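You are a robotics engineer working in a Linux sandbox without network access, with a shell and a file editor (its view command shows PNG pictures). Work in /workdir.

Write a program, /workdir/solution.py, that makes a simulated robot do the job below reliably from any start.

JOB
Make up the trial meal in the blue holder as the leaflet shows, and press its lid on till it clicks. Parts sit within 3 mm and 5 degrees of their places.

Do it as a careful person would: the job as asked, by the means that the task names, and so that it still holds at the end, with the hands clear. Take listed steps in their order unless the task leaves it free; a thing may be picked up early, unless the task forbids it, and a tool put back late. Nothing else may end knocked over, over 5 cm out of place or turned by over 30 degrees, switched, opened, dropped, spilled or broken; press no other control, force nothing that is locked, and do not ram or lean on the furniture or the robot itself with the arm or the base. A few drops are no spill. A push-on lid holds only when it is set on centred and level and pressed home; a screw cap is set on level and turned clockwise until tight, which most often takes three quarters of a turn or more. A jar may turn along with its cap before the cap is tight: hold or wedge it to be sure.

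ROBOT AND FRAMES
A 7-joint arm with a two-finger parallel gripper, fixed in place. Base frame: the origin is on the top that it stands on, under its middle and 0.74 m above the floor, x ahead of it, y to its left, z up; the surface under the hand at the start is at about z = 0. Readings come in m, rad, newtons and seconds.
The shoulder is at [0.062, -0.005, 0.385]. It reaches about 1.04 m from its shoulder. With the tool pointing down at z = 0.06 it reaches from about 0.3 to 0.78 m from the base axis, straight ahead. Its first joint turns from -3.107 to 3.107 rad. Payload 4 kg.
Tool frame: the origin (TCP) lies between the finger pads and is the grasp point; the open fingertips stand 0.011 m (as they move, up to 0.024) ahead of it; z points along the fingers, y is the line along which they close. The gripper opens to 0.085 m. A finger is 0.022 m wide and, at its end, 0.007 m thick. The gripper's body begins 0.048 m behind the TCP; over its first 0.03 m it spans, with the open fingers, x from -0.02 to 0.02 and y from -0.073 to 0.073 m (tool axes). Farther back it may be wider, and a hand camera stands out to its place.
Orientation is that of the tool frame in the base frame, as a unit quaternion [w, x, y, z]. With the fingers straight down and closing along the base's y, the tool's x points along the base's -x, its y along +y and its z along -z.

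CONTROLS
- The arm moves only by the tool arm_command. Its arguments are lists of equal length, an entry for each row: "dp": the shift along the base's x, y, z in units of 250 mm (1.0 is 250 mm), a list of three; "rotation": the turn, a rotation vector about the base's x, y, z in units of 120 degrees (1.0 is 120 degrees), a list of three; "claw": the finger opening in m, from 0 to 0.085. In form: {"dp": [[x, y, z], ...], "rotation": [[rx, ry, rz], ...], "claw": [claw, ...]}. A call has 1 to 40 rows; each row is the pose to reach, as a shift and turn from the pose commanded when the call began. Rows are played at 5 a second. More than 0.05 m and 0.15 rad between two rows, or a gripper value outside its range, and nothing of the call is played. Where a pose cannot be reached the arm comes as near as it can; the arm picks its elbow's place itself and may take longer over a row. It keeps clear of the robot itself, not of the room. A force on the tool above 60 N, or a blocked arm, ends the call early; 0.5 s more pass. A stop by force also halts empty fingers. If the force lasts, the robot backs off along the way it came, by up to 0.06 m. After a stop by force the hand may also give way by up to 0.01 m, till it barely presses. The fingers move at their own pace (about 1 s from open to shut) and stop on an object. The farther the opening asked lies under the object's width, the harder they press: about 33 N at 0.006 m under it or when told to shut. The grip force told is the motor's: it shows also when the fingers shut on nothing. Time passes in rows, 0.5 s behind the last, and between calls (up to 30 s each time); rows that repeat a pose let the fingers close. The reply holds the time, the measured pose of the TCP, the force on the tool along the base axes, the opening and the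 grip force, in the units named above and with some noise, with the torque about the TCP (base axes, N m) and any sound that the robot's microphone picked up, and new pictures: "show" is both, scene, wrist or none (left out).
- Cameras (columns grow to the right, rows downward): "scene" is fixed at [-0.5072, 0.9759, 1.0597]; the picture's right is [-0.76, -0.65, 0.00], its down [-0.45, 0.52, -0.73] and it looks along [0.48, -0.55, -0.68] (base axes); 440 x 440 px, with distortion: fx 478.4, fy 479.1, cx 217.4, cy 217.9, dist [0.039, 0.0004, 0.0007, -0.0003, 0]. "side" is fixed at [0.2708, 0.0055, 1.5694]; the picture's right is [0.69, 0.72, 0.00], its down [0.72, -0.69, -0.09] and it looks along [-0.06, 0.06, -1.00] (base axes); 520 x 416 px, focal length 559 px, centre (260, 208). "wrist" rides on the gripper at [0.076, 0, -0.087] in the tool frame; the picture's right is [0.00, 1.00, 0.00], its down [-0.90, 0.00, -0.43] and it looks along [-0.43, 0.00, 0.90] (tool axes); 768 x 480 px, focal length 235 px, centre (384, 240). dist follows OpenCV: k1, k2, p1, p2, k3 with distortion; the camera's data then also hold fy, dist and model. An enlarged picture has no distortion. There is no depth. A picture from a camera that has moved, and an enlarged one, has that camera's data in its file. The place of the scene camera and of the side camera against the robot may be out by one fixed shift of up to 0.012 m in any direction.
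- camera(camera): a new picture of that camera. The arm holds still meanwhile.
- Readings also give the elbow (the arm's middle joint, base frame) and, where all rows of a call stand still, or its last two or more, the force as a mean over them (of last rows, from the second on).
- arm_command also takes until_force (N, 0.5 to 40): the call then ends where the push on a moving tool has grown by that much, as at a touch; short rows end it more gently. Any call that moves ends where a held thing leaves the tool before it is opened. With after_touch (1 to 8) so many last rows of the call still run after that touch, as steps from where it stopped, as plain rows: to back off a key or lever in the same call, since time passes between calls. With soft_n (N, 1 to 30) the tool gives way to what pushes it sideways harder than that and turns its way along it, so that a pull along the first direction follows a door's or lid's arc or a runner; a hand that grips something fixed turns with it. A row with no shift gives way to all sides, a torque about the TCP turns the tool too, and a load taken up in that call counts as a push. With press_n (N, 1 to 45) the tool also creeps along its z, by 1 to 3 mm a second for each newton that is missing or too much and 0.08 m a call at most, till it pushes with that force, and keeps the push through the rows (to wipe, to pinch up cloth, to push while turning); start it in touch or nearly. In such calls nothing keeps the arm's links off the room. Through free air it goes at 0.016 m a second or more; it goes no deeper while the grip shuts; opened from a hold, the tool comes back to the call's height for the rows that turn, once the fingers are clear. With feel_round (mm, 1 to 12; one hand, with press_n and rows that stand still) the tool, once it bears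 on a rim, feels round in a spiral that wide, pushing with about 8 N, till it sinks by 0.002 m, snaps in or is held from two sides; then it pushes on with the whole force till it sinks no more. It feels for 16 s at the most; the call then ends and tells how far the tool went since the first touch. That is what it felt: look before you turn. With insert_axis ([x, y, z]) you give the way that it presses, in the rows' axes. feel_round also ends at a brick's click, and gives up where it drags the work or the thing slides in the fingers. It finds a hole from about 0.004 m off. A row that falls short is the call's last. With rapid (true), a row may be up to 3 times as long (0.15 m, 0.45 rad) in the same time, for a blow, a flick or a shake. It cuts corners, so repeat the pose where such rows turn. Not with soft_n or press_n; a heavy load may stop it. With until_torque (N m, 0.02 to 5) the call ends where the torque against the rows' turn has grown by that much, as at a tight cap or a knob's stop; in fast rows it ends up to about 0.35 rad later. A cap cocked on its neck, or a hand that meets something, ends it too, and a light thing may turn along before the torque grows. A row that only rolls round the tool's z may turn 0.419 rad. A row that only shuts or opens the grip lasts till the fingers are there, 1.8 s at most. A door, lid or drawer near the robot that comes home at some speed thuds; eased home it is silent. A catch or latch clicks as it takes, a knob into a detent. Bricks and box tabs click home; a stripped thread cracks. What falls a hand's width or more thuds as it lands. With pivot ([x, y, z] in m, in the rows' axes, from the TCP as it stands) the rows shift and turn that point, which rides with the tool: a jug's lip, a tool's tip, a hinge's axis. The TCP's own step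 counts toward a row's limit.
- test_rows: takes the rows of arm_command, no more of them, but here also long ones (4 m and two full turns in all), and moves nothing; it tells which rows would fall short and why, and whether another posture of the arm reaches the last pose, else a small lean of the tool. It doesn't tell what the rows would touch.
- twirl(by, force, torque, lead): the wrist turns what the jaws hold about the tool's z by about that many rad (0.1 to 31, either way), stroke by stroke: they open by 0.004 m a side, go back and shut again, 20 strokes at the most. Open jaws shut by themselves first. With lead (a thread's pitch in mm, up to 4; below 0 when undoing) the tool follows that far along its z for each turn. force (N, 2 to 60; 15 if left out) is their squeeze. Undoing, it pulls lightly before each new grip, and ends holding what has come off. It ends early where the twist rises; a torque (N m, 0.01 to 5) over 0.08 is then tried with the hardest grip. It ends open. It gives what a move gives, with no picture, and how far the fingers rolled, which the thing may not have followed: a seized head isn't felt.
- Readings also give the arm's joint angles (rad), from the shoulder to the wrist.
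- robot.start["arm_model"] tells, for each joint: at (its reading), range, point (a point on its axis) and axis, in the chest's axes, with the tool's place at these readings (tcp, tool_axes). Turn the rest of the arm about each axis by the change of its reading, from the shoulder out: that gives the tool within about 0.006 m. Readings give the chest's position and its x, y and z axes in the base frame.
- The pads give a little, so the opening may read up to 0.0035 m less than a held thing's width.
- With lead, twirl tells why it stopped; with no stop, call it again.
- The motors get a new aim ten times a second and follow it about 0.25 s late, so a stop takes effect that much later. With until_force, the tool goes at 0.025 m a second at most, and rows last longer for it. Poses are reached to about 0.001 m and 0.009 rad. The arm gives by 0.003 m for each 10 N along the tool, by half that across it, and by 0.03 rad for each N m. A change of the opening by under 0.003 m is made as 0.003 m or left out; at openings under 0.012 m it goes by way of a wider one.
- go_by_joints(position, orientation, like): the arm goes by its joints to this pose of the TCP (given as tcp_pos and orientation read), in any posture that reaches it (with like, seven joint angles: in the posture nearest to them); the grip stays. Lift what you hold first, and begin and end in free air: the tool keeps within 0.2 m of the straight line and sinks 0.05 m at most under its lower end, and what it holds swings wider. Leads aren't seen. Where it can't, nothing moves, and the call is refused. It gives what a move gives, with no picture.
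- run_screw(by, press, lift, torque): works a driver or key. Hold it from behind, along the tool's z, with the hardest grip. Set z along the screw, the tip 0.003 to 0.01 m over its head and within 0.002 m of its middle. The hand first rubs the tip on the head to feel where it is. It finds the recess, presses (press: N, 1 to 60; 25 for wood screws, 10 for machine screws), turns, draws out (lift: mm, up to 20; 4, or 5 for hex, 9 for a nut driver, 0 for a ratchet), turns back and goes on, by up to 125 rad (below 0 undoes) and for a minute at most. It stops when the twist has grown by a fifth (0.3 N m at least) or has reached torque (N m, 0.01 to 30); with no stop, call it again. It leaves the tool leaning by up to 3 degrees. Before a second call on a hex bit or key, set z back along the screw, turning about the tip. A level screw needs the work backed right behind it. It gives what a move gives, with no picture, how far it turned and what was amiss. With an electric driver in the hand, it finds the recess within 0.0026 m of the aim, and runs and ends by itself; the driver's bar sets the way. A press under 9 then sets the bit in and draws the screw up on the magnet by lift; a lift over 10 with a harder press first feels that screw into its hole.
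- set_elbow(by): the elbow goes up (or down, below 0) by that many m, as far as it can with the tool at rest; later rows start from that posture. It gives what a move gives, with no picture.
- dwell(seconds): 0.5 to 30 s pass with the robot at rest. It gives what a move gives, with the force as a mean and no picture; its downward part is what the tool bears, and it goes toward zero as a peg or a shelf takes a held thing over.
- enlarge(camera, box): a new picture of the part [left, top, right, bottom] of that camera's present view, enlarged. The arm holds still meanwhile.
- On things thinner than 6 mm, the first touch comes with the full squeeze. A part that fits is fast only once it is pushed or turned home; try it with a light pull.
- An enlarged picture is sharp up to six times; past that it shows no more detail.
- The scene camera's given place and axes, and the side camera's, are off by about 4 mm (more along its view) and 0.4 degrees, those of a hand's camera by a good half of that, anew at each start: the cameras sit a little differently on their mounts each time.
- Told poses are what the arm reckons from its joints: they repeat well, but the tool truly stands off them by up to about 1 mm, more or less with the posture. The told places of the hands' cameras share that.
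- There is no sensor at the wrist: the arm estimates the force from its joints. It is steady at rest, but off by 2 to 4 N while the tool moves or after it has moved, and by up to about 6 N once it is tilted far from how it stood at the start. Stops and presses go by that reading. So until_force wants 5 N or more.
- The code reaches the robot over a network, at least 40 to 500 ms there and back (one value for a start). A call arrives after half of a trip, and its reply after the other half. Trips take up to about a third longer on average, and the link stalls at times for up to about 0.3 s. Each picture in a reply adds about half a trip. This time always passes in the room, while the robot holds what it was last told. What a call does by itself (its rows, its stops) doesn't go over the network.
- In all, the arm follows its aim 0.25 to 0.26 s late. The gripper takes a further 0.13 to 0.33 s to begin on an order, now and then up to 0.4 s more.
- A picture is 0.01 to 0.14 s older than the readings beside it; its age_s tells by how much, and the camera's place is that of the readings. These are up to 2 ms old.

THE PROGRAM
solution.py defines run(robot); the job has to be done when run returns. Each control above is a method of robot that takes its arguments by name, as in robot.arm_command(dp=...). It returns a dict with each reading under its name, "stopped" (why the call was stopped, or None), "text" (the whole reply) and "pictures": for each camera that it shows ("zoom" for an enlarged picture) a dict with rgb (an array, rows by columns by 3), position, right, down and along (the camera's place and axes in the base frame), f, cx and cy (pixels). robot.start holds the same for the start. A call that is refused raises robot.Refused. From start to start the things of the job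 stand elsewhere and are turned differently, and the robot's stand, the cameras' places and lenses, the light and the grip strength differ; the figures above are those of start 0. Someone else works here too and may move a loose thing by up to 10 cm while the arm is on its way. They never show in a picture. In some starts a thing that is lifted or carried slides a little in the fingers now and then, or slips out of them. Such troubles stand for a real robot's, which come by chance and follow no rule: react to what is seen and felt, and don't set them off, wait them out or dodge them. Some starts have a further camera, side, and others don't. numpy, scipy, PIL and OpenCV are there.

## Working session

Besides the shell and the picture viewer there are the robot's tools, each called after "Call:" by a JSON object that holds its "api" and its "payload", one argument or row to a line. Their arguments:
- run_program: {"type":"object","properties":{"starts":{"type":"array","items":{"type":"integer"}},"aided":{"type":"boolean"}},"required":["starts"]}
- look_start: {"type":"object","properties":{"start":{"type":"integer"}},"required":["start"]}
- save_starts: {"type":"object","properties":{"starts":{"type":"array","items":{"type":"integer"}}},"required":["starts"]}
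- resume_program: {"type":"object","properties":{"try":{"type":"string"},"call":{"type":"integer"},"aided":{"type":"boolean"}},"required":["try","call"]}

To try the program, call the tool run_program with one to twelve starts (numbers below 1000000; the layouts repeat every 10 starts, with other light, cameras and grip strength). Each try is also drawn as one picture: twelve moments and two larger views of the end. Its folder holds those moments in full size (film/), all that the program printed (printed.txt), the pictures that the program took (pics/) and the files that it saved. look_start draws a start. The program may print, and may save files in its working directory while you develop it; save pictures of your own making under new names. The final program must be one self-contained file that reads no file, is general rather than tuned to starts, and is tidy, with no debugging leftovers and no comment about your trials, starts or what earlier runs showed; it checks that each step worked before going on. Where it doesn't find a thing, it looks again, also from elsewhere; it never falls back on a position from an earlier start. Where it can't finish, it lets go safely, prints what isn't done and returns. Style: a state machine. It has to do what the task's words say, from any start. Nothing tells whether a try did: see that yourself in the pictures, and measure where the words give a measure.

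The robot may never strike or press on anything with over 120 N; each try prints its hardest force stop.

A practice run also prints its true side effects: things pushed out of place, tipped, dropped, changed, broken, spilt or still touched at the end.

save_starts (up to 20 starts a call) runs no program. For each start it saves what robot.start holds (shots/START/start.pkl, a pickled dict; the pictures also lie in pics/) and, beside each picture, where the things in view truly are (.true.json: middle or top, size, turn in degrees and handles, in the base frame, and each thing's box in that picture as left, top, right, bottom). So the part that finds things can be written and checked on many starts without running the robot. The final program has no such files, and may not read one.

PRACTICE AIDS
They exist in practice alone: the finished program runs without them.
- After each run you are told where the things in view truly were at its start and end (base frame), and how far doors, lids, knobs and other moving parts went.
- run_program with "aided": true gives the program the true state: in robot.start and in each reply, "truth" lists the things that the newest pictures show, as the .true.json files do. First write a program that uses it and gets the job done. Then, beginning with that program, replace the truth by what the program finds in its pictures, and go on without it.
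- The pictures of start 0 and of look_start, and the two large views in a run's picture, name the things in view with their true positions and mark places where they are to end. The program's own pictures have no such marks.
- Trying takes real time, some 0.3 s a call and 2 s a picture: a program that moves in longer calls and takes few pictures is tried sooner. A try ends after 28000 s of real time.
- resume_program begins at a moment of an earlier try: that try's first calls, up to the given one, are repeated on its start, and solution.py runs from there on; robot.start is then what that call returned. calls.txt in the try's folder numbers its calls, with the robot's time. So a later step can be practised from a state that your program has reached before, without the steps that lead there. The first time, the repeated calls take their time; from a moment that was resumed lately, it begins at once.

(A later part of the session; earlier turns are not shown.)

```bash
cd /workdir; cat src/7_job.py
```

```text
# ------------------------------------------------------------------------------------ the job

CARRY_HEIGHT = 0.058    # of the underside of what is carried
HOVER_HEIGHT = 0.07     # of the empty fingertips between things
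TOLERANCE = 0.003
PUSH_BEYOND, RETAKE_BEYOND = 0.0015, 0.0026     # errors from which a piece is put right
SWEEP = ((60, -15), (25, -15), (-10, -15), (-45, -15), (-80, -15), (-120, -8),
         (-85, 3), (-35, 3), (15, 3), (50, 3), (80, -3))    # bearings and leans, in degrees
SECOND_LOOKS = (0.0, 0.05, -0.05)       # from where along the tray to look again when in doubt
MOST_STEPS, MOST_TROUBLES, MOST_SEARCHES, MOST_TRIES = 400, 20, 4, 5


class Job:
    """A state machine: each state is a method that returns the next one, or None at the end."""

    def __init__(self, robot):
        self.robot, self.arm, self.camera = robot, Arm(robot), Camera(robot.start)
        self.scene = Scene()
        self.seated = self.closed = False
        self.direct = True      # whether the chosen piece goes to the tray without being set down
        self.piece = self.slot = self.spot = self.load = self.origin = self.overview = None
        self.searches, self.doubts, self.tries = 0, 0, Counter()

    # ---- moving and looking

    def way_to(self, goal):
        arm = self.arm
        if arm.at[2] > 0.17 and abs(arm.reading["joint angles"][2]) > 0.6:
            arm.straighten()
        return route(arm.pose, goal, self.balls(), self.scene.solids())

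    def balls(self):
        balls = hand_balls(max(self.arm.opening, self.arm.claw))
        return balls if self.load is None else np.r_[balls, self.load.balls()]

    def move(self, goal, exact=False):
        rows = self.way_to(goal)
        if rows is None:
            raise Trouble("there is no free way for the hand")
        self.arm.follow(rows, exact)
        if self.load is not None and not self.arm.holds:
            raise Trouble("the hand has lost what it held")

    def descend(self, goal):
        """Go straight down to a pose, feeling for anything in the way."""
        if self.arm.touch(goal):
            raise Trouble("the fingers met something on their way down")

    def let_go(self, width):
        self.arm.grip(width)
        self.load = None
        self.arm.rise(max(0.012, HOVER_HEIGHT + tip(width) - self.arm.at[2]))

    def enlarged(self, box):
        reply = self.robot.enlarge(camera="wrist", box=[int(edge) for edge in box])
        return View(reply["pictures"]["zoom"], self.camera)

    def picture(self, points):
        """An enlarged picture of the hand camera that holds these points."""
        pixels = camera_pixels(self.arm.pose, points)
        return self.enlarged([*pixels.min(0).clip(0, CAMERA_SIZE - 24),
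                              *pixels.max(0).clip(24, CAMERA_SIZE)])

    def look(self, points, eye):
        """Bring the camera as near to eye as it gets with the points in sight; take a picture."""
        for pose in itertools.islice(self.scene.viewpoints(points, eye, self.arm.pose, self.balls()), 5):
            rows = self.way_to(pose)
            if rows is not None:
                self.arm.follow(rows)
                return self.picture(points)
        raise Trouble("there is no place to look from")

    def sweep(self):
        """Pictures of the whole table from high above it."""
        views = []
        for bearing, lean in np.radians(SWEEP):
            eye = put((0.45, 0, 0.62), [SHOULDER[0], 0, 0, bearing])
            self.move(poses_with(CAMERA_AT, eye, [bearing], [lean])[0])
            views.append(self.enlarged([172, 0, 596, FINGER_ROW]))
        return views

    def refresh(self, views, centre, half):
        """Bring the list of loose food up to date round a place; returns what shows there."""
        scene = self.scene
        plan = Plan(views, np.r_[centre[:2], 0.024, 0], (half + 0.035,) * 2, 0.0015)
        seen = [piece for piece in recognise(find_pieces(plan, close=True), scene.loose)
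                if apart(piece.foot, centre) < half and not (self.seated and scene.in_holder(piece))]
        scene.loose = seen + [piece for piece in scene.loose if apart(piece.foot, centre) > half - 0.01
                              and all(apart(piece.foot, other.foot) > 0.02 for other in seen)]
        return seen

    def slide(self):
        """How far the piece in the fingers seems to have slid along the pads."""
        arm, food = self.arm, self.piece.food
        middle = arm.at + arm.axes @ self.load.foot + UP * food.height / 2
        view = self.picture(around(middle, food.radius + 0.016))

        def shape(values):
            return view.tcp + self.load.slid(*values).points() @ view.tool_axes.T

        def between_pads(points):
            return np.abs((points - view.tcp) @ view.tool_axes[:, 1]) < 0.75 * food.radius

        values, fit = fit_body([view], shape, [0.0], stages_for(food), usable=between_pads,
                               prior=lambda values: values / 0.002)
        return values[0] * (fit > 0.4)

    # ---- states: getting to know the table

    def begin(self):
        """Find the holder and the leaflet behind it."""
        scene = self.scene
        self.arm.rise(0.42 - self.arm.at[2])
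        views = self.sweep()
        self.camera.white = white_of(views)
        plan = Plan(views, np.array([0.25, 0, 0.018, 0]), (0.55, 0.7), 0.003)
        holder = find_slab(plan, plan.map("blue") > 0.06, HOLDER)
        if holder is None:
            raise Trouble("the holder is not in sight")
        holder[3] += np.pi * (local(SHOULDER, holder)[1] > 0)
        scene.leaflet = find_leaflet(views, holder)
        if scene.leaflet is None:
            raise Trouble("the leaflet is not in sight")
        close = self.calibrate(holder)
        self.take_stock(views, close=False)
        self.refresh(close, scene.holder[:3], 0.1)
        return self.decide

    def calibrate(self, holder):
        """Find the holder exactly, and with it how the camera sits on the hand."""
        bearing, distance = polar(np.r_[holder, 0])[:2]
        views = []
        for roll in (1.5, -1.5, 0.0):
            self.move(unpolar([bearing, max(distance, 0.24), 0.2, roll, 0]))
            views.append(self.picture(put(HOLDER * [1.15, 1.2, 1], holder)))
        self.arm.grip(0.0)
        fingers = self.enlarged([320, 220, 448, 300])
        self.arm.grip(OPEN)
        holder, fit = fit_holder(views, fingers, holder)
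        if fit < 0.5:
            self.camera.error = np.zeros(6)
            raise Trouble("the holder does not show clearly")
        self.scene.holder = holder
        return views

    def take_stock(self, views, close):
        scene = self.scene
        scene.table, plan = (Plan(views, raised(scene.holder, height), WORK_AREA, 0.0025, scene.blinds())
                             for height in (0.005, 0.024))
        scene.mats, scene.lid = find_mats(scene.table), find_lid(scene.table)
        scene.loose = [piece for piece in recognise(find_pieces(plan, close), scene.loose)
                       if not (self.seated and scene.in_holder(piece))]
        if not self.seated:
            scene.tray = find_slab(plan, plan.map("dark") > 0.72, TRAY)
        return self.inspect if self.seated else self.decide

    def survey(self):
        """Look over the whole table again."""
        return self.take_stock(self.sweep(), close=False)

    def search(self):
        """Look over the table from close by, patch by patch."""
        views = []
        for column, u in enumerate(np.linspace(-0.54, 0.54, 7)):
            for v in np.array([-0.36, -0.18, 0, 0.18, 0.36])[::1 - column % 2 * 2]:
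                centre = put((u, v, 0.012), self.scene.holder)
                with suppress(Trouble):
                    if apart(centre, SHOULDER) > 0.12:
                        views.append(self.look(around(centre, 0.11), centre + UP * 0.28))
        return self.take_stock(views, close=True) if views else self.survey

    def seek(self, name):
        """The state that looks for a missing thing, by turns from afar and from close by."""
        self.searches += 1
        print(f"looking for the {name}")
        if self.searches > MOST_SEARCHES:
            return self.finish
        return self.survey if self.searches % 2 else self.search

    def decide(self):
        """Choose the next step, in the leaflet's order."""
        scene = self.scene
        self.piece = self.slot = None
        if not self.seated:
            self.piece = next(filter(scene.in_holder, scene.loose), None)
            return self.fetch_food if self.piece else self.fetch_tray
        for food in RECIPE:
            filling = sorted(enumerate(scene.filling(food)), key=lambda item: item[1][1] is None)
            for number, (self.slot, self.piece) in filling:
                step = self.put_right(number) if self.piece else self.choose_piece(food)
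                if step:
                    self.tries[food, number] += 1
                    return step
        self.piece = self.slot = None
        return self.fetch_lid

    def choose_piece(self, food):
        """Pieces that are awkward to reach go first, while the tray leaves the hand most room."""
        stock = [piece for piece in self.scene.loose if piece.may_be(food)]
        if not stock:
            return self.seek(food.name)
        self.piece = max(stock, key=lambda piece: (piece.food is food) - piece.failures
                         + 100 * min(piece.score, DOUBTFUL) + abs(apart(piece.foot, SHOULDER) - 0.45))
        self.piece.food = food
        return self.fetch_food

    def put_right(self, number):
        """The state that mends the place of the chosen piece in the tray, if one is called for."""
        scene, piece = self.scene, self.piece
        error = apart(piece.foot, self.slot)
        if error < PUSH_BEYOND or self.tries[piece.food, number] > MOST_TRIES:
            return None
        if scene.lies_flat(piece) and scene.shove(piece, self.slot):
            return self.nudge
        if error > RETAKE_BEYOND:
            with suppress(Trouble):
                self.plan_grasp()
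                return self.fetch_food
        return None

    # ---- states: the tray

    def take_flat(self, flat, place, goals):
        """Take the tray or the lid, and note what the hand holds."""
        arm = self.arm
        grasp = self.scene.grasp_flat(flat, place, goals)
        if grasp is None:
            raise Trouble(f"there is no room for the fingers at the {flat.name}")
        arm.grip(flat.width + 0.024)
        self.move(raised(grasp, HOVER_HEIGHT - 0.012), exact=True)
        view = self.picture(put(flat.body * 1.15, place))
        seen, fit = fit_flat([view], flat, place, (0.008, 0.005),
                             lambda points: camera_pixels(arm.pose, points)[:, 1] < FINGER_ROW)
        if fit < 0.5 or apart(seen, place) > 0.004:
            raise Trouble(f"the {flat.name} is not where it was")
        self.descend(grasp)
        if abs(arm.grip(0.0) - flat.width) > 0.003:
            raise Trouble(f"the fingers did not shut on the {flat.name}")
        self.load, self.origin, self.searches = Load.taken(flat.body, place, arm.measured), place, 0

    def lower_flat(self, goal):
        """Lower the tray or the lid onto its goal; returns by how much the hand stopped short."""
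        arm, home = self.arm, self.load.pose_for(goal)
        self.move(raised(home, 0.042))
        arm.follow(arm.line(raised(home, 0.026)), exact=True)
        arm.touch(raised(home, -0.005))
        return arm.tcp[2] - home[2]

    def fetch_tray(self):
        scene = self.scene
        if scene.tray is None:
            return self.seek("tray")
        view = self.look(put(TRAY * [1.2, 1.3, 1], scene.tray), scene.tray[:3] + UP * 0.27)
        tray, fit = fit_flat([view], FLAT_TRAY, scene.tray, (0.015, 0.006, 0.002))
        if fit < 0.7:
            return self.seek("tray")
        scene.tray = tray_way_round([view], tray)
        self.take_flat(FLAT_TRAY, scene.tray, [raised(scene.holder, HOLDER_FLOOR)])
        scene.tray = None
        self.arm.rise(0.05)
        return self.seat_tray

    def seat_tray(self):
        goal = raised(self.scene.holder, HOLDER_FLOOR)
        for _ in range(3):
            if self.lower_flat(goal) < 0.0105:
                self.let_go(0.02)
                self.scene.tray, self.seated = goal, True
                return self.inspect
            self.arm.rise(0.03)
        raise Trouble("the tray does not go into the holder")

    def inspect(self):
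        """Look at the tray in the holder and at what lies in it."""
        scene = self.scene
        eye = put((SECOND_LOOKS[self.doubts], 0, 0.27), scene.tray)
        view = self.look(put(TRAY * [1.2, 1.3, 1], scene.tray), eye)
        tray, fit = fit_flat([view], FLAT_TRAY, scene.tray, (0.005, 0.002))
        if fit < 0.5 or apart(tray, scene.holder) > 0.004:
            self.seated = bool(scene.inside)
            raise Trouble("the tray does not sit in the holder")
        scene.inside = recognise(find_contents([view], tray), scene.inside)
        for piece in scene.inside:
            stages = [(piece.food.signal.replace("grain", "light"), 0.005), ("colour", 0.0025)]
            found = fit_piece([view], piece.food, piece.foot, tray[2] + TRAY_FLOOR, stages)
            piece.foot, piece.score = found.foot, found.score
        scene.tray, self.overview = tray, view
        return self.decide

    # ---- states: the food

    def plan_grasp(self):
        """Choose where the piece is to be let go, and how to take it for that."""
        scene, piece = self.scene, self.piece
        for leans in (LEANS, STEEP_LEANS):
            self.direct = self.slot is not None and not np.any(piece.tilt) and leans is LEANS
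            self.spot = (scene.landing(piece, self.slot) if self.direct
                         else scene.free_spot(piece.food.radius, piece))
            grasp = scene.grasp(piece, self.spot, self.arm.pose, leans)
            if grasp is not None:
                return grasp
        raise Trouble(f"there is no room for the fingers at a {piece.food.name}")

    def measure(self, views):
        """Find from two views what the chosen piece is, and just how it lies."""
        piece = self.piece
        if not shows(views[-1], piece):
            raise Trouble(f"a {piece.food.name} is not where it was")
        if piece.food.signal == "red" and not piece.sure:
            piece.food = red_food(views, piece.foot)
        free = fit_piece(views, piece.food, piece.foot)
        levels = [HOLDER_FLOOR + TRAY_FLOOR * self.seated] if self.scene.in_holder(free) else [0, MAT_TOP]
        level = min(levels, key=lambda z: abs(z - free.foot[2]))
        found = fit_piece(views, piece.food, free.foot, level)
        askew = free if piece.food is MEATBALL else fit_tilted(views, piece.food, free.foot)
        if askew.score > found.score + 0.15 or abs(level - free.foot[2]) > 0.005:
            found = askew if np.hypot(*askew.tilt) > 0.15 else free
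        if found.score < 0.4:
            raise Trouble(f"a {piece.food.name} does not show clearly")
        piece.foot, piece.tilt, piece.sure = found.foot, found.tilt, True

    def fetch_food(self):
        """Look at the chosen piece from two places, and take it."""
        arm, scene, piece, food = self.arm, self.scene, self.piece, self.piece.food
        first, known = self.overview, piece in scene.inside and scene.lies_flat(piece)
        if piece in scene.loose:
            first = self.look(around(piece.middle, 0.045), piece.foot + UP * 0.2)
            seen = [other for other in self.refresh([first], piece.foot, 0.06) if other.may_be(food)]
            if not seen:
                return self.seek(food.name) if piece.score > DOUBTFUL and self.seated else self.decide
            piece = self.piece = min(seen, key=lambda other: apart(other.foot, piece.foot))
            piece.food, piece.foot = food, fit_piece([first], food, piece.foot, 0.005).foot
        grasp, arm.claw = self.plan_grasp()
        for _ in range(3):
            hover = raised(grasp, max(0.04, HOVER_HEIGHT + tip(arm.claw) - grasp[2]))
            self.move(hover)
            if not known:
                self.measure([first, self.picture(around(piece.middle, food.radius + 0.012))])
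            if piece.food is not food:
                return self.decide
            grasp, arm.claw = self.plan_grasp()
            if np.abs(wrap(grasp[3:] - hover[3:])).max() < 0.3:
                break
        self.move(raised(grasp, food.height + 0.005 if piece in scene.loose else 0.035), exact=True)
        self.descend(grasp)
        arm.grip(food.squeeze)
        if not arm.holds:
            raise Trouble(f"the fingers did not shut on a {food.name}")
        for pieces in (scene.loose, scene.inside):
            pieces[:] = [other for other in pieces if other is not piece]
        self.load = Load.taken(body_of(food, 0 * UP, piece.tilt), np.r_[piece.foot, 0], arm.measured)
        self.load.foot[1] = self.searches = 0
        arm.rise(max(0.02, CARRY_HEIGHT - piece.foot[2]))
        return self.place_food if self.direct else self.put_aside

    def carry_food(self, spot):
        """Bring the piece over a spot; returns the pose at which to let it go, and its cost."""
        release, cost = self.scene.release(self.piece, self.load, spot)
        if not np.isfinite(cost):
            raise Trouble("there is no room to let go")
        foot = release[:3] + hand_axes(release) @ self.load.foot
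        self.move(raised(release, max(0.012, CARRY_HEIGHT - foot[2])), exact=True)
        return release

    def place_food(self):
        """Put the piece into the tray, unless it sits so badly in the fingers that it is taken anew."""
        arm, scene, food = self.arm, self.scene, self.piece.food
        if not scene.has_room(Piece(food, self.spot), self.spot, 0.005):
            raise Trouble("its place in the tray is taken")
        release = self.carry_food(self.spot)
        slide = self.slide()
        if abs(slide) > 0.0022:
            return self.put_aside
        self.load = self.load.slid(slide / 2)
        release[:3] -= hand_axes(release)[:, 0] * slide / 2
        arm.touch(release)
        self.let_go(2 * food.radius + LET_GO)
        scene.inside.append(Piece(food, self.spot, sure=True))
        return self.inspect

    def put_aside(self):
        """Set down on the table whatever the hand holds."""
        arm, scene, piece = self.arm, self.scene, self.piece
        if piece is None:
            home = self.load.pose_for(self.origin)
            self.move(raised(home, 0.05))
            arm.touch(raised(home, -0.005))
            self.let_go(0.045)
            return self.survey
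        spot = scene.free_spot(piece.food.radius)
        arm.touch(self.carry_food(spot))
        self.let_go(2 * piece.food.radius + 0.012)
        scene.loose.append(Piece(piece.food, spot, sure=True))
        return self.inspect if self.seated else self.decide

    def nudge(self):
        """Shift the chosen piece to its slot without lifting it."""
        arm = self.arm
        first, last, away, width = self.scene.shove(self.piece, self.slot)
        arm.grip(width)
        self.move(raised(first, HOVER_HEIGHT + tip(width) - first[2]))
        arm.follow(arm.line(raised(first, 0.028)), exact=True)
        self.descend(raised(first, 0.004))
        arm.play(raised(first, [0.002, 0.001, 0, 0]))
        arm.touch(last, 8.0, 0.0015)
        self.piece.foot = self.slot
        arm.play(raised(away, [0, 0, 0.001, 0.003, 0.008]))
        self.let_go(width)
        return self.inspect

    # ---- states: the lid

    def fetch_lid(self):
        scene = self.scene
        if not all(scene.lies_flat(piece) for piece in scene.inside):
            self.doubts += 1
            return self.inspect if self.doubts < len(SECOND_LOOKS) else self.finish
        if scene.lid is None:
            return self.seek("lid")
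        points = put(LID_RIM * [1.2, 1.3, 1], scene.lid)
        views = [self.look(points, put((u, 0, 0.27), scene.lid)) for u in (0.06, -0.06)]
        lid, fit = fit_flat(views, FLAT_LID, scene.lid, (0.012, 0.006))
        if fit < 0.5:
            return self.seek("lid")
        scene.lid = lid
        goals = [raised(scene.tray, LID_SEAT) + [0, 0, 0, yaw] for yaw in (0, np.pi)]
        self.take_flat(FLAT_LID, lid, goals)
        scene.lid = None
        self.arm.rise(0.06)
        return self.press_lid

    def press_lid(self):
        arm, scene = self.arm, self.scene
        goals = [raised(scene.tray, LID_SEAT) + [0, 0, 0, yaw] for yaw in (0, np.pi)]
        goal = min(goals, key=lambda goal: strain(self.load.pose_for(goal))
                   + 9 * ~reachable(self.load.pose_for(goal)))
        for force in (20, 25, 30):
            if self.lower_flat(goal) < 0.018:
                arm.touch(raised(arm.pose, -0.015), force, 0.002)
            if not arm.clicked:     # it bears on the rim: feel round for where it sinks
                arm.play([arm.pose] * 10, press_n=force, feel_round=4, insert_axis=[0, 0, -1])
                arm.take_measured()
            if arm.clicked:
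                self.let_go(0.045)
                scene.lid = goal
                return self.check_lid
            arm.rise(0.03)
        raise Trouble("the lid does not click")

    def check_lid(self):
        """See that the lid, with the hand off it, sits squarely on the tray."""
        scene = self.scene
        view = self.look(put(LID_RIM * [1.2, 1.3, 1], scene.lid), scene.lid[:3] + UP * 0.25)
        lid, fit = fit_flat([view], FLAT_LID, scene.lid, (0.006, 0.004))
        self.closed = fit > 0.4 and apart(lid, scene.tray) < TOLERANCE
        return self.finish

    # ---- states: trouble, and the end

    def recover(self):
        """Get the hand clear and empty, and look at the table anew."""
        arm = self.arm
        if self.load is not None and arm.holds:
            arm.play(arm.line(raised(arm.pose, 0.02)))
            return self.put_aside
        if self.piece:
            self.piece.failures += 1
        if self.load is not None or arm.holds:
            arm.grip(min(arm.opening + 0.009, OPEN))
        self.load = None
        arm.play(arm.line(raised(arm.pose, max(0.01, 0.12 - arm.at[2]))))
        return self.begin if self.scene.holder is None else self.survey

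    def finish(self):
        """Let go of anything held, and tell what is not done."""
        arm = self.arm
        if self.load is not None and arm.holds:
            with suppress(Trouble):
                arm.touch(raised(arm.pose, 0.015 - arm.at[2]))
            arm.grip(min(arm.opening + 0.01, OPEN))
        arm.play(arm.line(raised(arm.pose, max(0.0, 0.16 - arm.at[2]))))
        undone = ["the tray is not in the holder"] * (not self.seated)
        for food in RECIPE * self.seated:
            for slot, piece in self.scene.filling(food):
                if piece is None:
                    undone.append(f"a {food.name} is missing")
                elif apart(piece.foot, slot) > TOLERANCE:
                    undone.append(f"a {food.name} lies {1000 * apart(piece.foot, slot):.1f} mm off its place")
        undone += ["the lid is not on"] * (not self.closed)
        print("Not done: " + "; ".join(undone) if undone else "The meal is made up and its lid is on.")


def run(robot):
    job = Job(robot)
    state, troubles, steps = job.begin, 0, 0
    while state is not None:
        steps += 1
        if troubles >= MOST_TROUBLES or steps > MOST_STEPS:
            state = job.finish
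        try:
            state = state()
        except (Trouble, robot.Refused) as trouble:
            print(f"{state.__name__}: {trouble}")
            if state == job.finish:
                return
            state, troubles = job.recover, troubles + 1
```

```bash
cd /workdir; for s in 54 56; do echo == $s; head -40 runs/031_start$s/log.txt | cut -c1-200; grep -n "fit tray\|fit lid" runs/031_start$s/log.txt | head -8; done; cat dev/hooks.py
```

```text
== 54
   0.0 STATE begin 
   2.5   #1 arm 9  [0.5644, 0.0878, 0.4206] w 0.0853 0.0 F [-0.5, 0.1, -0.6] q [-0.31, 0.67, -1.01, 1.14, 0.55, 1.6, 2.57]   
   6.0   #2 go_ 0  [0.5646, 0.0877, 0.4204] w 0.0853 0.0 F [-0.3, 0.2, 0.3] q [0.14, 0.49, -0.05, 1.16, 0.02, 1.48, 2.96]   
  10.8   #3 arm 20  [0.2594, 0.3458, 0.516] w 0.0853 0.1 F [0.8, 0.0, 0.6] q [1.01, 0.01, -0.04, 1.53, -0.0, 1.34, 0.0]   
  10.8   #4 PIC p0004_begin
  14.2   #5 arm 10  [0.4214, 0.1685, 0.5157] w 0.0853 0.0 F [-0.2, -0.2, -0.5] q [0.67, 0.01, 0.24, 1.53, -0.01, 1.34, 0.01]   
  14.2   #6 PIC p0006_begin
  17.5   #7 arm 10  [0.4533, -0.0694, 0.5157] w 0.0853 0.1 F [-1.0, 0.4, -1.0] q [0.33, -0.0, 0.52, 1.54, -0.0, 1.34, 0.01]   
  17.5   #8 PIC p0008_begin
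  20.9   #9 arm 10  [0.3425, -0.2827, 0.5161] w 0.0853 0.1 F [0.6, 0.2, -0.3] q [0.0, -0.01, 0.79, 1.55, 0.0, 1.34, 0.0]   
  20.9   #10 PIC p0010_begin
  24.4   #11 go_ 0  [0.3429, -0.2825, 0.517] w 0.0853 0.0 F [1.0, 0.7, -0.3] q [0.0, -0.01, 0.79, 1.54, 0.0, 1.34, 0.0]   
  27.2   #12 arm 10  [0.1289, -0.3934, 0.5153] w 0.0853 0.1 F [-0.1, 0.2, 1.7] q [-0.32, -0.02, 1.08, 1.55, 0.02, 1.34, 0.0]   
  27.2   #13 PIC p0013_begin
  31.5   #14 go_ 0  [0.1289, -0.3931, 0.5163] w 0.0853 0.1 F [0.5, 1.0, 1.7] q [-0.59, -0.02, 0.8, 1.55, 0.01, 1.33, -0.0]   
  34.5   #15 arm 11  [-0.1336, -0.3358, 0.5233] w 0.0853 0.0 F [-0.5, 2.9, -0.3] q [-1.08, 0.12, 1.19, 1.44, -0.13, 1.53, 0.16]   
  34.5   #16 PIC p0016_begin
  38.9   #17 go_ 0  [-0.1339, -0.3354, 0.5233] w 0.0853 0.1 F [-1.6, 0.2, 0.3] q [-2.0, 0.07, 0.11, 1.42, -0.02, 1.51, 0.02]   
  41.7   #18 arm 10  [0.0927, -0.3683, 0.5372] w 0.0853 0.0 F [-1.3, 2.2, 0.4] q [-1.64, 0.18, -0.21, 1.24, 0.04, 1.77, -0.04]   
  41.7   #19 PIC p0019_begin
  45.5   #20 arm 12  [0.3636, -0.2113, 0.5368] w 0.0853 0.1 F [-1.0, 0.4, -0.3] q [-1.03, 0.22, -0.58, 1.23, 0.13, 1.78, -0.13]   
  45.5   #21 PIC p0021_begin
  49.3   #22 arm 12  [0.4177, 0.0963, 0.5368] w 0.0853 0.0 F [-0.9, 0.1, 1.7] q [-0.38, 0.29, -0.93, 1.22, 0.22, 1.8, -0.23]   
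  49.3   #23 PIC p0023_begin
  53.2   #24 go_ 0  [0.417, 0.0959, 0.537] w 0.0853 0.1 F [1.3, 0.2, -0.2] q [0.25, 0.18, -0.01, 1.24, 0.01, 1.78, -0.0]   
  56.0   #25 arm 10  [0.2979, 0.2833, 0.5368] w 0.0853 0.1 F [-0.6, 0.0, 0.1] q [0.64, 0.2, -0.3, 1.23, 0.05, 1.78, -0.06]   
  56.0   #26 PIC p0026_begin
  59.2   #27 arm 9  [0.1259, 0.373, 0.5289] w 0.0853 0.0 F [1.2, -0.6, 0.2] q [0.95, 0.15, -0.54, 1.32, 0.08, 1.63, -0.08]   
  59.2   #28 PIC p0028_begin
  66.2   #29 arm 16  [0.2469, 0.1503, 0.1996] w 0.0853 0.0 F [-1.6, 0.1, 1.9] q [0.42, 0.27, -0.3, 2.43, 0.18, 0.46, 1.31]   
  66.2   #30 PIC p0030_begin
  72.4   #31 arm 24  [0.247, 0.1504, 0.2] w 0.0853 0.1 F [-2.2, 0.7, 0.8] q [1.02, 0.25, 0.42, 2.46, -0.24, 0.45, -0.96]   
  74.0   #32 arm 4  [0.2471, 0.1504, 0.2] w 0.0853 0.2 F [-1.7, 1.7, 1.0] q [1.08, 0.26, 0.49, 2.46, -0.28, 0.46, -1.17]   
  74.0   #33 PIC p0033_begin
  78.6   #34 arm 16  [0.2471, 0.1505, 0.1997] w 0.0853 0.0 F [-0.8, 2.3, 1.1] q [0.75, 0.25, 0.1, 2.45, -0.08, 0.45, 0.09]   
  78.6   #35 PIC p0035_begin
  81.7   #36 arm 3  [0.2471, 0.1505, 0.1997] w 0.0 18.4 F [-0.7, 2.2, 1.2] q [0.75, 0.25, 0.1, 2.45, -0.08, 0.45, 0.09]   
  81.7   #37 PIC p0037_begin
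  84.8   #38 arm 3  [0.2471, 0.1505, 0.1996] w 0.0853 0.1 F [-1.0, 2.1, 1.0] q [0.75, 0.25, 0.1, 2.45, -0.08, 0.45, 0.09]   
  84.8  holder [0.2404 0.1499 0.     4.7097] err [-0.005  -0.0005 -0.0003  0.0059 -0.0023  0.0006] leaflet [0.4798 0.1618 0.     4.7997] tray [0.3313 0.3527 0.     0.0499] lid [ 0.2925 -0.0782  0.    
59:  93.0    fit tray [-3.8  0.2] 0.9 err [ 0.5 -0.1] z 0.0 tilt 0 yaw -177.0
66: 105.9    fit tray [0.8 5.4] 0.36 err [1.3 5.2] z 0.0 tilt 0 yaw -177.0
117: 174.7    fit tray [-3.5 -1.2] 0.91 err [ 0.4 -0.1] z 0.0 tilt 0 yaw -177.0
124: 186.6    fit tray [ 0.3 -0.1] 0.81 err [ 0.8 -0.1] z 0.0 tilt 0 yaw -177.0
599: 889.6    fit lid [1.7 3.7] 0.98 err [1.1 0.5] z 0.0 tilt 0 yaw -6.0
603: 896.7    fit lid [0.  1.5] 0.95 err [1.2 2. ] z 0.0 tilt 0 yaw -6.0
618: 922.1    fit lid [ 0.9 -1.1] 0.94 err [ 1.3 -0.6] z 0.039 tilt 0 yaw 90.0
== 56
   0.0 STATE begin 
   2.8   #1 arm 11  [0.4531, -0.2999, 0.4202] w 0.0853 0.1 F [0.8, 0.0, 0.1] q [-0.49, 0.45, 0.27, 1.24, -0.12, 1.46, -2.39]   
   8.0   #2 arm 23  [0.4075, 0.1663, 0.4821] w 0.0853 0.0 F [0.9, -0.4, -0.5] q [0.18, 0.12, -0.44, 1.51, 0.2, 1.44, -1.06]   
  11.3   #3 arm 14  [0.2598, 0.3459, 0.5168] w 0.0853 0.0 F [1.3, 1.7, 0.1] q [0.36, 0.04, -0.71, 1.5, 0.03, 1.35, -0.02]   
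  11.3   #4 PIC p0004_begin
  14.1   #5 go_ 0  [0.2601, 0.3459, 0.5163] w 0.0853 0.0 F [1.1, -1.6, 0.5] q [0.63, 0.03, -0.43, 1.51, 0.01, 1.34, -0.0]   
  16.8   #6 arm 10  [0.4213, 0.1687, 0.5166] w 0.0853 0.2 F [1.3, 0.5, 0.7] q [0.31, 0.01, -0.13, 1.53, 0.0, 1.33, -0.0]   
  16.8   #7 PIC p0007_begin
  19.5   #8 arm 10  [0.4529, -0.0699, 0.5166] w 0.0853 0.0 F [2.2, -0.3, -1.3] q [-0.01, 0.0, 0.17, 1.54, -0.0, 1.33, 0.01]   
  19.5   #9 PIC p0009_begin
  22.2   #10 arm 10  [0.3419, -0.2829, 0.5162] w 0.0853 0.0 F [0.4, -0.1, -0.3] q [-0.32, -0.0, 0.47, 1.54, 0.0, 1.34, 0.0]   
  22.2   #11 PIC p0011_begin
  24.9   #12 arm 10  [0.1291, -0.3929, 0.5165] w 0.0853 0.0 F [2.2, -0.2, -1.4] q [-0.62, -0.02, 0.77, 1.55, 0.02, 1.33, -0.0]   
  24.9   #13 PIC p0013_begin
  27.7   #14 go_ 0  [0.1294, -0.3931, 0.5169] w 0.0853 0.0 F [1.0, -0.7, -1.3] q [-0.63, -0.01, 0.78, 1.55, 0.0, 1.34, 0.01]   
  30.5   #15 arm 11  [-0.1337, -0.3349, 0.5225] w 0.0853 0.1 F [2.1, -0.5, 0.7] q [-1.08, 0.1, 1.15, 1.45, -0.11, 1.52, 0.13]   
  30.5   #16 PIC p0016_begin
  34.1   #17 go_ 0  [-0.1335, -0.335, 0.5229] w 0.0853 0.0 F [1.1, -0.4, -0.5] q [-2.05, 0.07, 0.06, 1.42, -0.01, 1.51, 0.01]   
  36.7   #18 arm 10  [0.0927, -0.369, 0.5378] w 0.0853 0.2 F [0.9, -0.8, 0.2] q [-1.61, 0.19, -0.17, 1.23, 0.03, 1.78, -0.03]   
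  36.7   #19 PIC p0019_begin
  39.8   #20 arm 12  [0.3631, -0.2121, 0.5372] w 0.0853 0.0 F [1.2, -1.1, -0.4] q [-1.05, 0.22, -0.6, 1.22, 0.12, 1.78, -0.13]   
  39.8   #21 PIC p0021_begin
  42.9   #22 arm 12  [0.4167, 0.0958, 0.5376] w 0.0853 0.2 F [2.0, -0.4, -0.6] q [-0.39, 0.29, -0.95, 1.22, 0.23, 1.8, -0.24]   
  42.9   #23 PIC p0023_begin
  46.2   #24 go_ 0  [0.4171, 0.0957, 0.5371] w 0.0853 0.0 F [0.6, 0.5, -1.0] q [0.24, 0.18, -0.02, 1.24, 0.0, 1.78, 0.0]   
  48.8   #25 arm 10  [0.2975, 0.2833, 0.5374] w 0.0853 0.1 F [0.3, 0.0, 0.1] q [0.64, 0.2, -0.31, 1.23, 0.06, 1.78, -0.06]   
  48.8   #26 PIC p0026_begin
  51.3   #27 arm 9  [0.1255, 0.3733, 0.5289] w 0.0853 0.1 F [0.9, -0.9, -0.7] q [0.95, 0.15, -0.55, 1.32, 0.08, 1.63, -0.08]   
  51.3   #28 PIC p0028_begin
  58.4   #29 arm 20  [0.3769, 0.0432, 0.1995] w 0.0853 0.0 F [0.1, 0.6, 0.6] q [0.02, 0.38, -0.13, 2.21, 0.08, 0.56, 1.42]   
  58.4   #30 PIC p0030_begin
  63.9   #31 arm 24  [0.3774, 0.0435, 0.1999] w 0.0853 0.0 F [1.6, -1.5, 0.5] q [0.62, 0.42, 0.64, 2.23, -0.44, 0.61, -0.77]   
  65.2   #32 arm 4  [0.3772, 0.0435, 0.2] w 0.0853 0.0 F [0.3, 0.7, -0.4] q [0.68, 0.43, 0.71, 2.23, -0.47, 0.63, -0.99]   
  65.2   #33 PIC p0033_begin
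  67.9   #34 go_ 0  [0.3774, 0.0436, 0.1998] w 0.0853 0.0 F [0.6, -0.9, 0.5] q [0.15, 0.38, 0.03, 2.21, -0.02, 0.56, -1.48]   
  71.7   #35 arm 16  [0.3774, 0.0428, 0.1999] w 0.0853 0.1 F [0.0, -0.7, 1.4] q [-0.16, 0.41, -0.37, 2.2, 0.27, 0.58, -0.27]   
  71.7   #36 PIC p0036_begin
  74.2   #37 arm 3  [0.3773, 0.0429, 0.1999] w 0.0 25.1 F [0.2, -0.7, 1.4] q [-0.16, 0.41, -0.37, 2.2, 0.27, 0.58, -0.27]   
  74.2   #38 PIC p0038_begin
  76.7   #39 arm 3  [0.3773, 0.0429, 0.1998] w 0.0853 0.1 F [0.2, -0.7, 1.5] q [-0.16, 0.41, -0.37, 2.2, 0.27, 0.58, -0.27]   
60:  83.5    fit tray [-1.7  1.1] 0.97 err [-0.2 -0. ] z 0.0 tilt 0 yaw 134.0
69:  92.8    fit tray [-5.2 -1. ] 0.33 err [-18.4 -50. ] z 0.0 tilt 0 yaw 133.0
119: 147.7    fit tray [-6.5 -3.4] 0.98 err [ 0.4 -0.6] z 0.0 tilt 0 yaw 133.0
123: 150.8    fit tray [ 0.2 -0.2] 1.0 err [ 0.7 -0.8] z 0.0 tilt 0 yaw 133.0
661: 812.0    fit lid [1.3 0.7] 0.99 err [ 0.9 -0.3] z 0.0 tilt 0 yaw -39.0
665: 817.3    fit lid [-0.1  0.1] 0.95 err [ 0.8 -0.1] z 0.0 tilt 0 yaw -39.0
682: 843.0    fit lid [ 1.  -1.4] 0.97 err [ 1.5 -0.7] z 0.039 tilt 0 yaw 45.0


# ======================= development hooks (not part of the final program) =======================
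import pickle as _pk, sys as _sys, traceback as _tb, json as _json, os as _os, time as _time
np.set_printoptions(precision=4, suppress=True, linewidth=250)
_LOG = open('log.txt', 'w', buffering=1)
_S = dict(n=0, state='', t=0.0, job=None, truth=None)
def log(*a): print(f"{_S['t']:6.1f}", *a, file=_LOG)
class _Spy:
    def __init__(s, r): s.r = r; s.start = r.start; s.Refused = r.Refused; s.calls = 0
    def __getattr__(s, name):
        f = getattr(s.r, name)
        def call(**kw):
            s.calls += 1
            try: o = f(**kw)
            except s.Refused as e:
                log('REFUSED', name, e); raise
            _S['t'] = o.get('time_s', _S['t'])
            if 'truth' in o: _S['truth'] = o['truth']
            if name in ('arm_command', 'go_by_joints'):
                extra = {k: v for k, v in kw.items() if k not in ('dp', 'rotation', 'claw', 'like', 'position', 'orientation')}
                log(f'  #{s.calls}', name[:3], len(kw.get('dp', [])), extra or '', o['tcp_pos'], 'w', o['gripper_width'], o['grip_force'], 'F', o['wrist_force'], 'q', np.round(o['joint angles'], 2).tolist(), (o['stopped'] or '')[:70], o.get('heard', ''), 'REACH' if 'out of reach' in o['text'] else '')
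            for cam, p in o.get('pictures', {}).items():
                j = _S['job']; c = j.scene; n = f"p{s.calls:04d}_{_S['state']}"
                cv2.imwrite(n + '.png', p['rgb'][..., ::-1], [cv2.IMWRITE_PNG_COMPRESSION, 1])
                _pk.dump(dict(pic={k: v for k, v in p.items() if k != 'rgb'}, truth=o.get('truth'), shift=j.camera.shift, error=j.camera.error.copy(), white=j.camera.white, pose=j.arm.pose, width=j.arm.reading['gripper_width'],
                              food=j.piece.food.name if j.piece else None, foot=j.piece.foot.copy() if j.piece else None, slot=j.slot, spot=j.spot, load=None if j.load is None else (j.load.foot.copy(), j.load.yaw, j.load.lean),
                              holder=c.holder, tray=c.tray, lid=c.lid, leaflet=c.leaflet, t=_S['t']), open(n + '.pkl', 'wb'))
                log(f'  #{s.calls} PIC', n)
            return o
        return call
def _near(name, p):
    T = [t for t in (_S['truth'] or []) if name in t['name']]
    if not T or p is None: return ''
    t = min(T, key=lambda t: apart(t['centre'], p))
    return f"err {np.round((np.array(p[:2]) - t['centre'][:2]) * 1000, 1)} z {t['foot_top_z'][0]} tilt {t['tilt']} yaw {t['yaw']}"
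def _uv(p, slot, c): return np.round(((p - slot) @ turn(c.tray[3]))[:2] * 1000, 1).tolist()
def _wrap(name):
    f = getattr(Job, name)
    def state(self):
        c = self.scene
        _S['state'], _S['job'] = name, self; log('STATE', name, (self.piece.food.name, self.piece.foot) if self.piece else ''); c0 = _time.process_time()
        try: return f(self)
        except Trouble as e:
            log('TROUBLE', name, e); raise
        finally:
            if name in ('begin', 'survey', 'search'):
                log(' holder', c.holder, 'err', self.camera.error, 'leaflet', c.leaflet, 'tray', c.tray, 'lid', c.lid, 'mats', [(m.centre, np.round(m.half, 3)) for m in c.mats])
                for p in c.loose: log('   ', p.food.name, p.foot, round(float(p.score), 3), _near(p.food.name, p.foot))
            if name == 'inspect' and self.seated:
                log(' tray', np.round(local(c.tray[:3], c.holder)[:2] * 1000, 1), round(np.degrees(wrap(c.tray[3] - c.holder[3])), 1), _near('tray', c.tray))
                log(' inside', len(c.inside), ' '.join(f"{fd.name[0]}{k}{_uv(p.foot, s, c)}{'' if p.score > 0.6 else '?%.2f' % p.score}" for fd in RECIPE for k, (s, p) in enumerate(c.filling(fd)) if p))
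            if name == 'fetch_food' and self.piece:
                log(' piece', self.piece.foot, np.round(self.piece.tilt, 2), _near(self.piece.food.name, self.piece.foot), 'grip', self.arm.opening, self.arm.reading['grip_force'], 'lean', round(np.degrees(self.arm.pose[4])), 'foot', self.load and self.load.foot)
            if _time.process_time() - c0 > 3: log(' cpu', round(_time.process_time() - c0, 1))
    state.__name__ = name
    setattr(Job, name, state)
for _n in 'begin survey search fetch_tray seat_tray inspect fetch_food place_food put_aside nudge fetch_lid press_lid check_lid recover finish'.split():
    if hasattr(Job, _n): _wrap(_n)
def _tap(cls, name, show):
    f = getattr(cls, name)
    def g(*a, **k):
        r = f(*a, **k); log('  ', name, show(r, *a)); return r
    setattr(cls, name, g)
_tap(Job, 'slide', lambda r, *a: np.round(r * 1000, 1))
_tap(Job, 'lower_flat', lambda r, *a: round(r * 1000, 1))
_tap(Job, 'carry_food', lambda r, j, spot: f"off {_uv(spot, j.slot, j.scene) if j.slot is not None else spot} drop {1000 * ((r[:3] + hand_axes(r) @ j.load.foot)[2] - spot[2]):.1f} hd {np.degrees(wrap(r[3] - j.scene.holder[3])):.0f} lean {np.degrees(r[4]):.0f}")
_ff = fit_flat
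def fit_flat(views, flat, place, *a):
    r = _ff(views, flat, place, *a)
    if _S['state'] != 'inspect': log('   fit', flat.name, np.round((r[0] - place)[:2] * 1000, 1), round(float(r[1]), 2), _near(flat.name, r[0]))
    return r
_rf = red_food
def red_food(views, foot):
    r = _rf(views, foot)
    T = [t for t in (_S['truth'] or []) if 'meatball' in t['name'] or 'gravy' in t['name']]
    log('   red_food', r.name, 'truth', T and min(T, key=lambda t: apart(t['centre'], foot))['name'], 'scores', round(fit_piece(views, MEATBALL, foot).score, 2), round(fit_tilted(views, GRAVY, foot).score, 2), 'redness', round(float(redness(views, foot + UP * 0.016)), 3))
    return r
_run = run
def run(robot):
    try: _run(_Spy(robot))
    except Exception:
        log(_tb.format_exc()); print(_tb.format_exc()[-900:])


def resumed(robot, meta):
    """A job in the state of an earlier try (for experiments)."""
    Camera.__init__ = lambda self, start: None
    j = Job(robot); c = j.scene; _S['job'] = j
    j.camera.shift, j.camera.error, j.camera.white = (np.array(meta[k]) for k in ('shift', 'error', 'white'))
    j.camera.white = j.camera.white.astype(np.float32)
    c.holder, c.tray, c.lid, c.leaflet = (None if meta[k] is None else np.array(meta[k]) for k in ('holder', 'tray', 'lid', 'leaflet'))
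    j.seated = True; j.arm.claw = meta['width']
    return j
```

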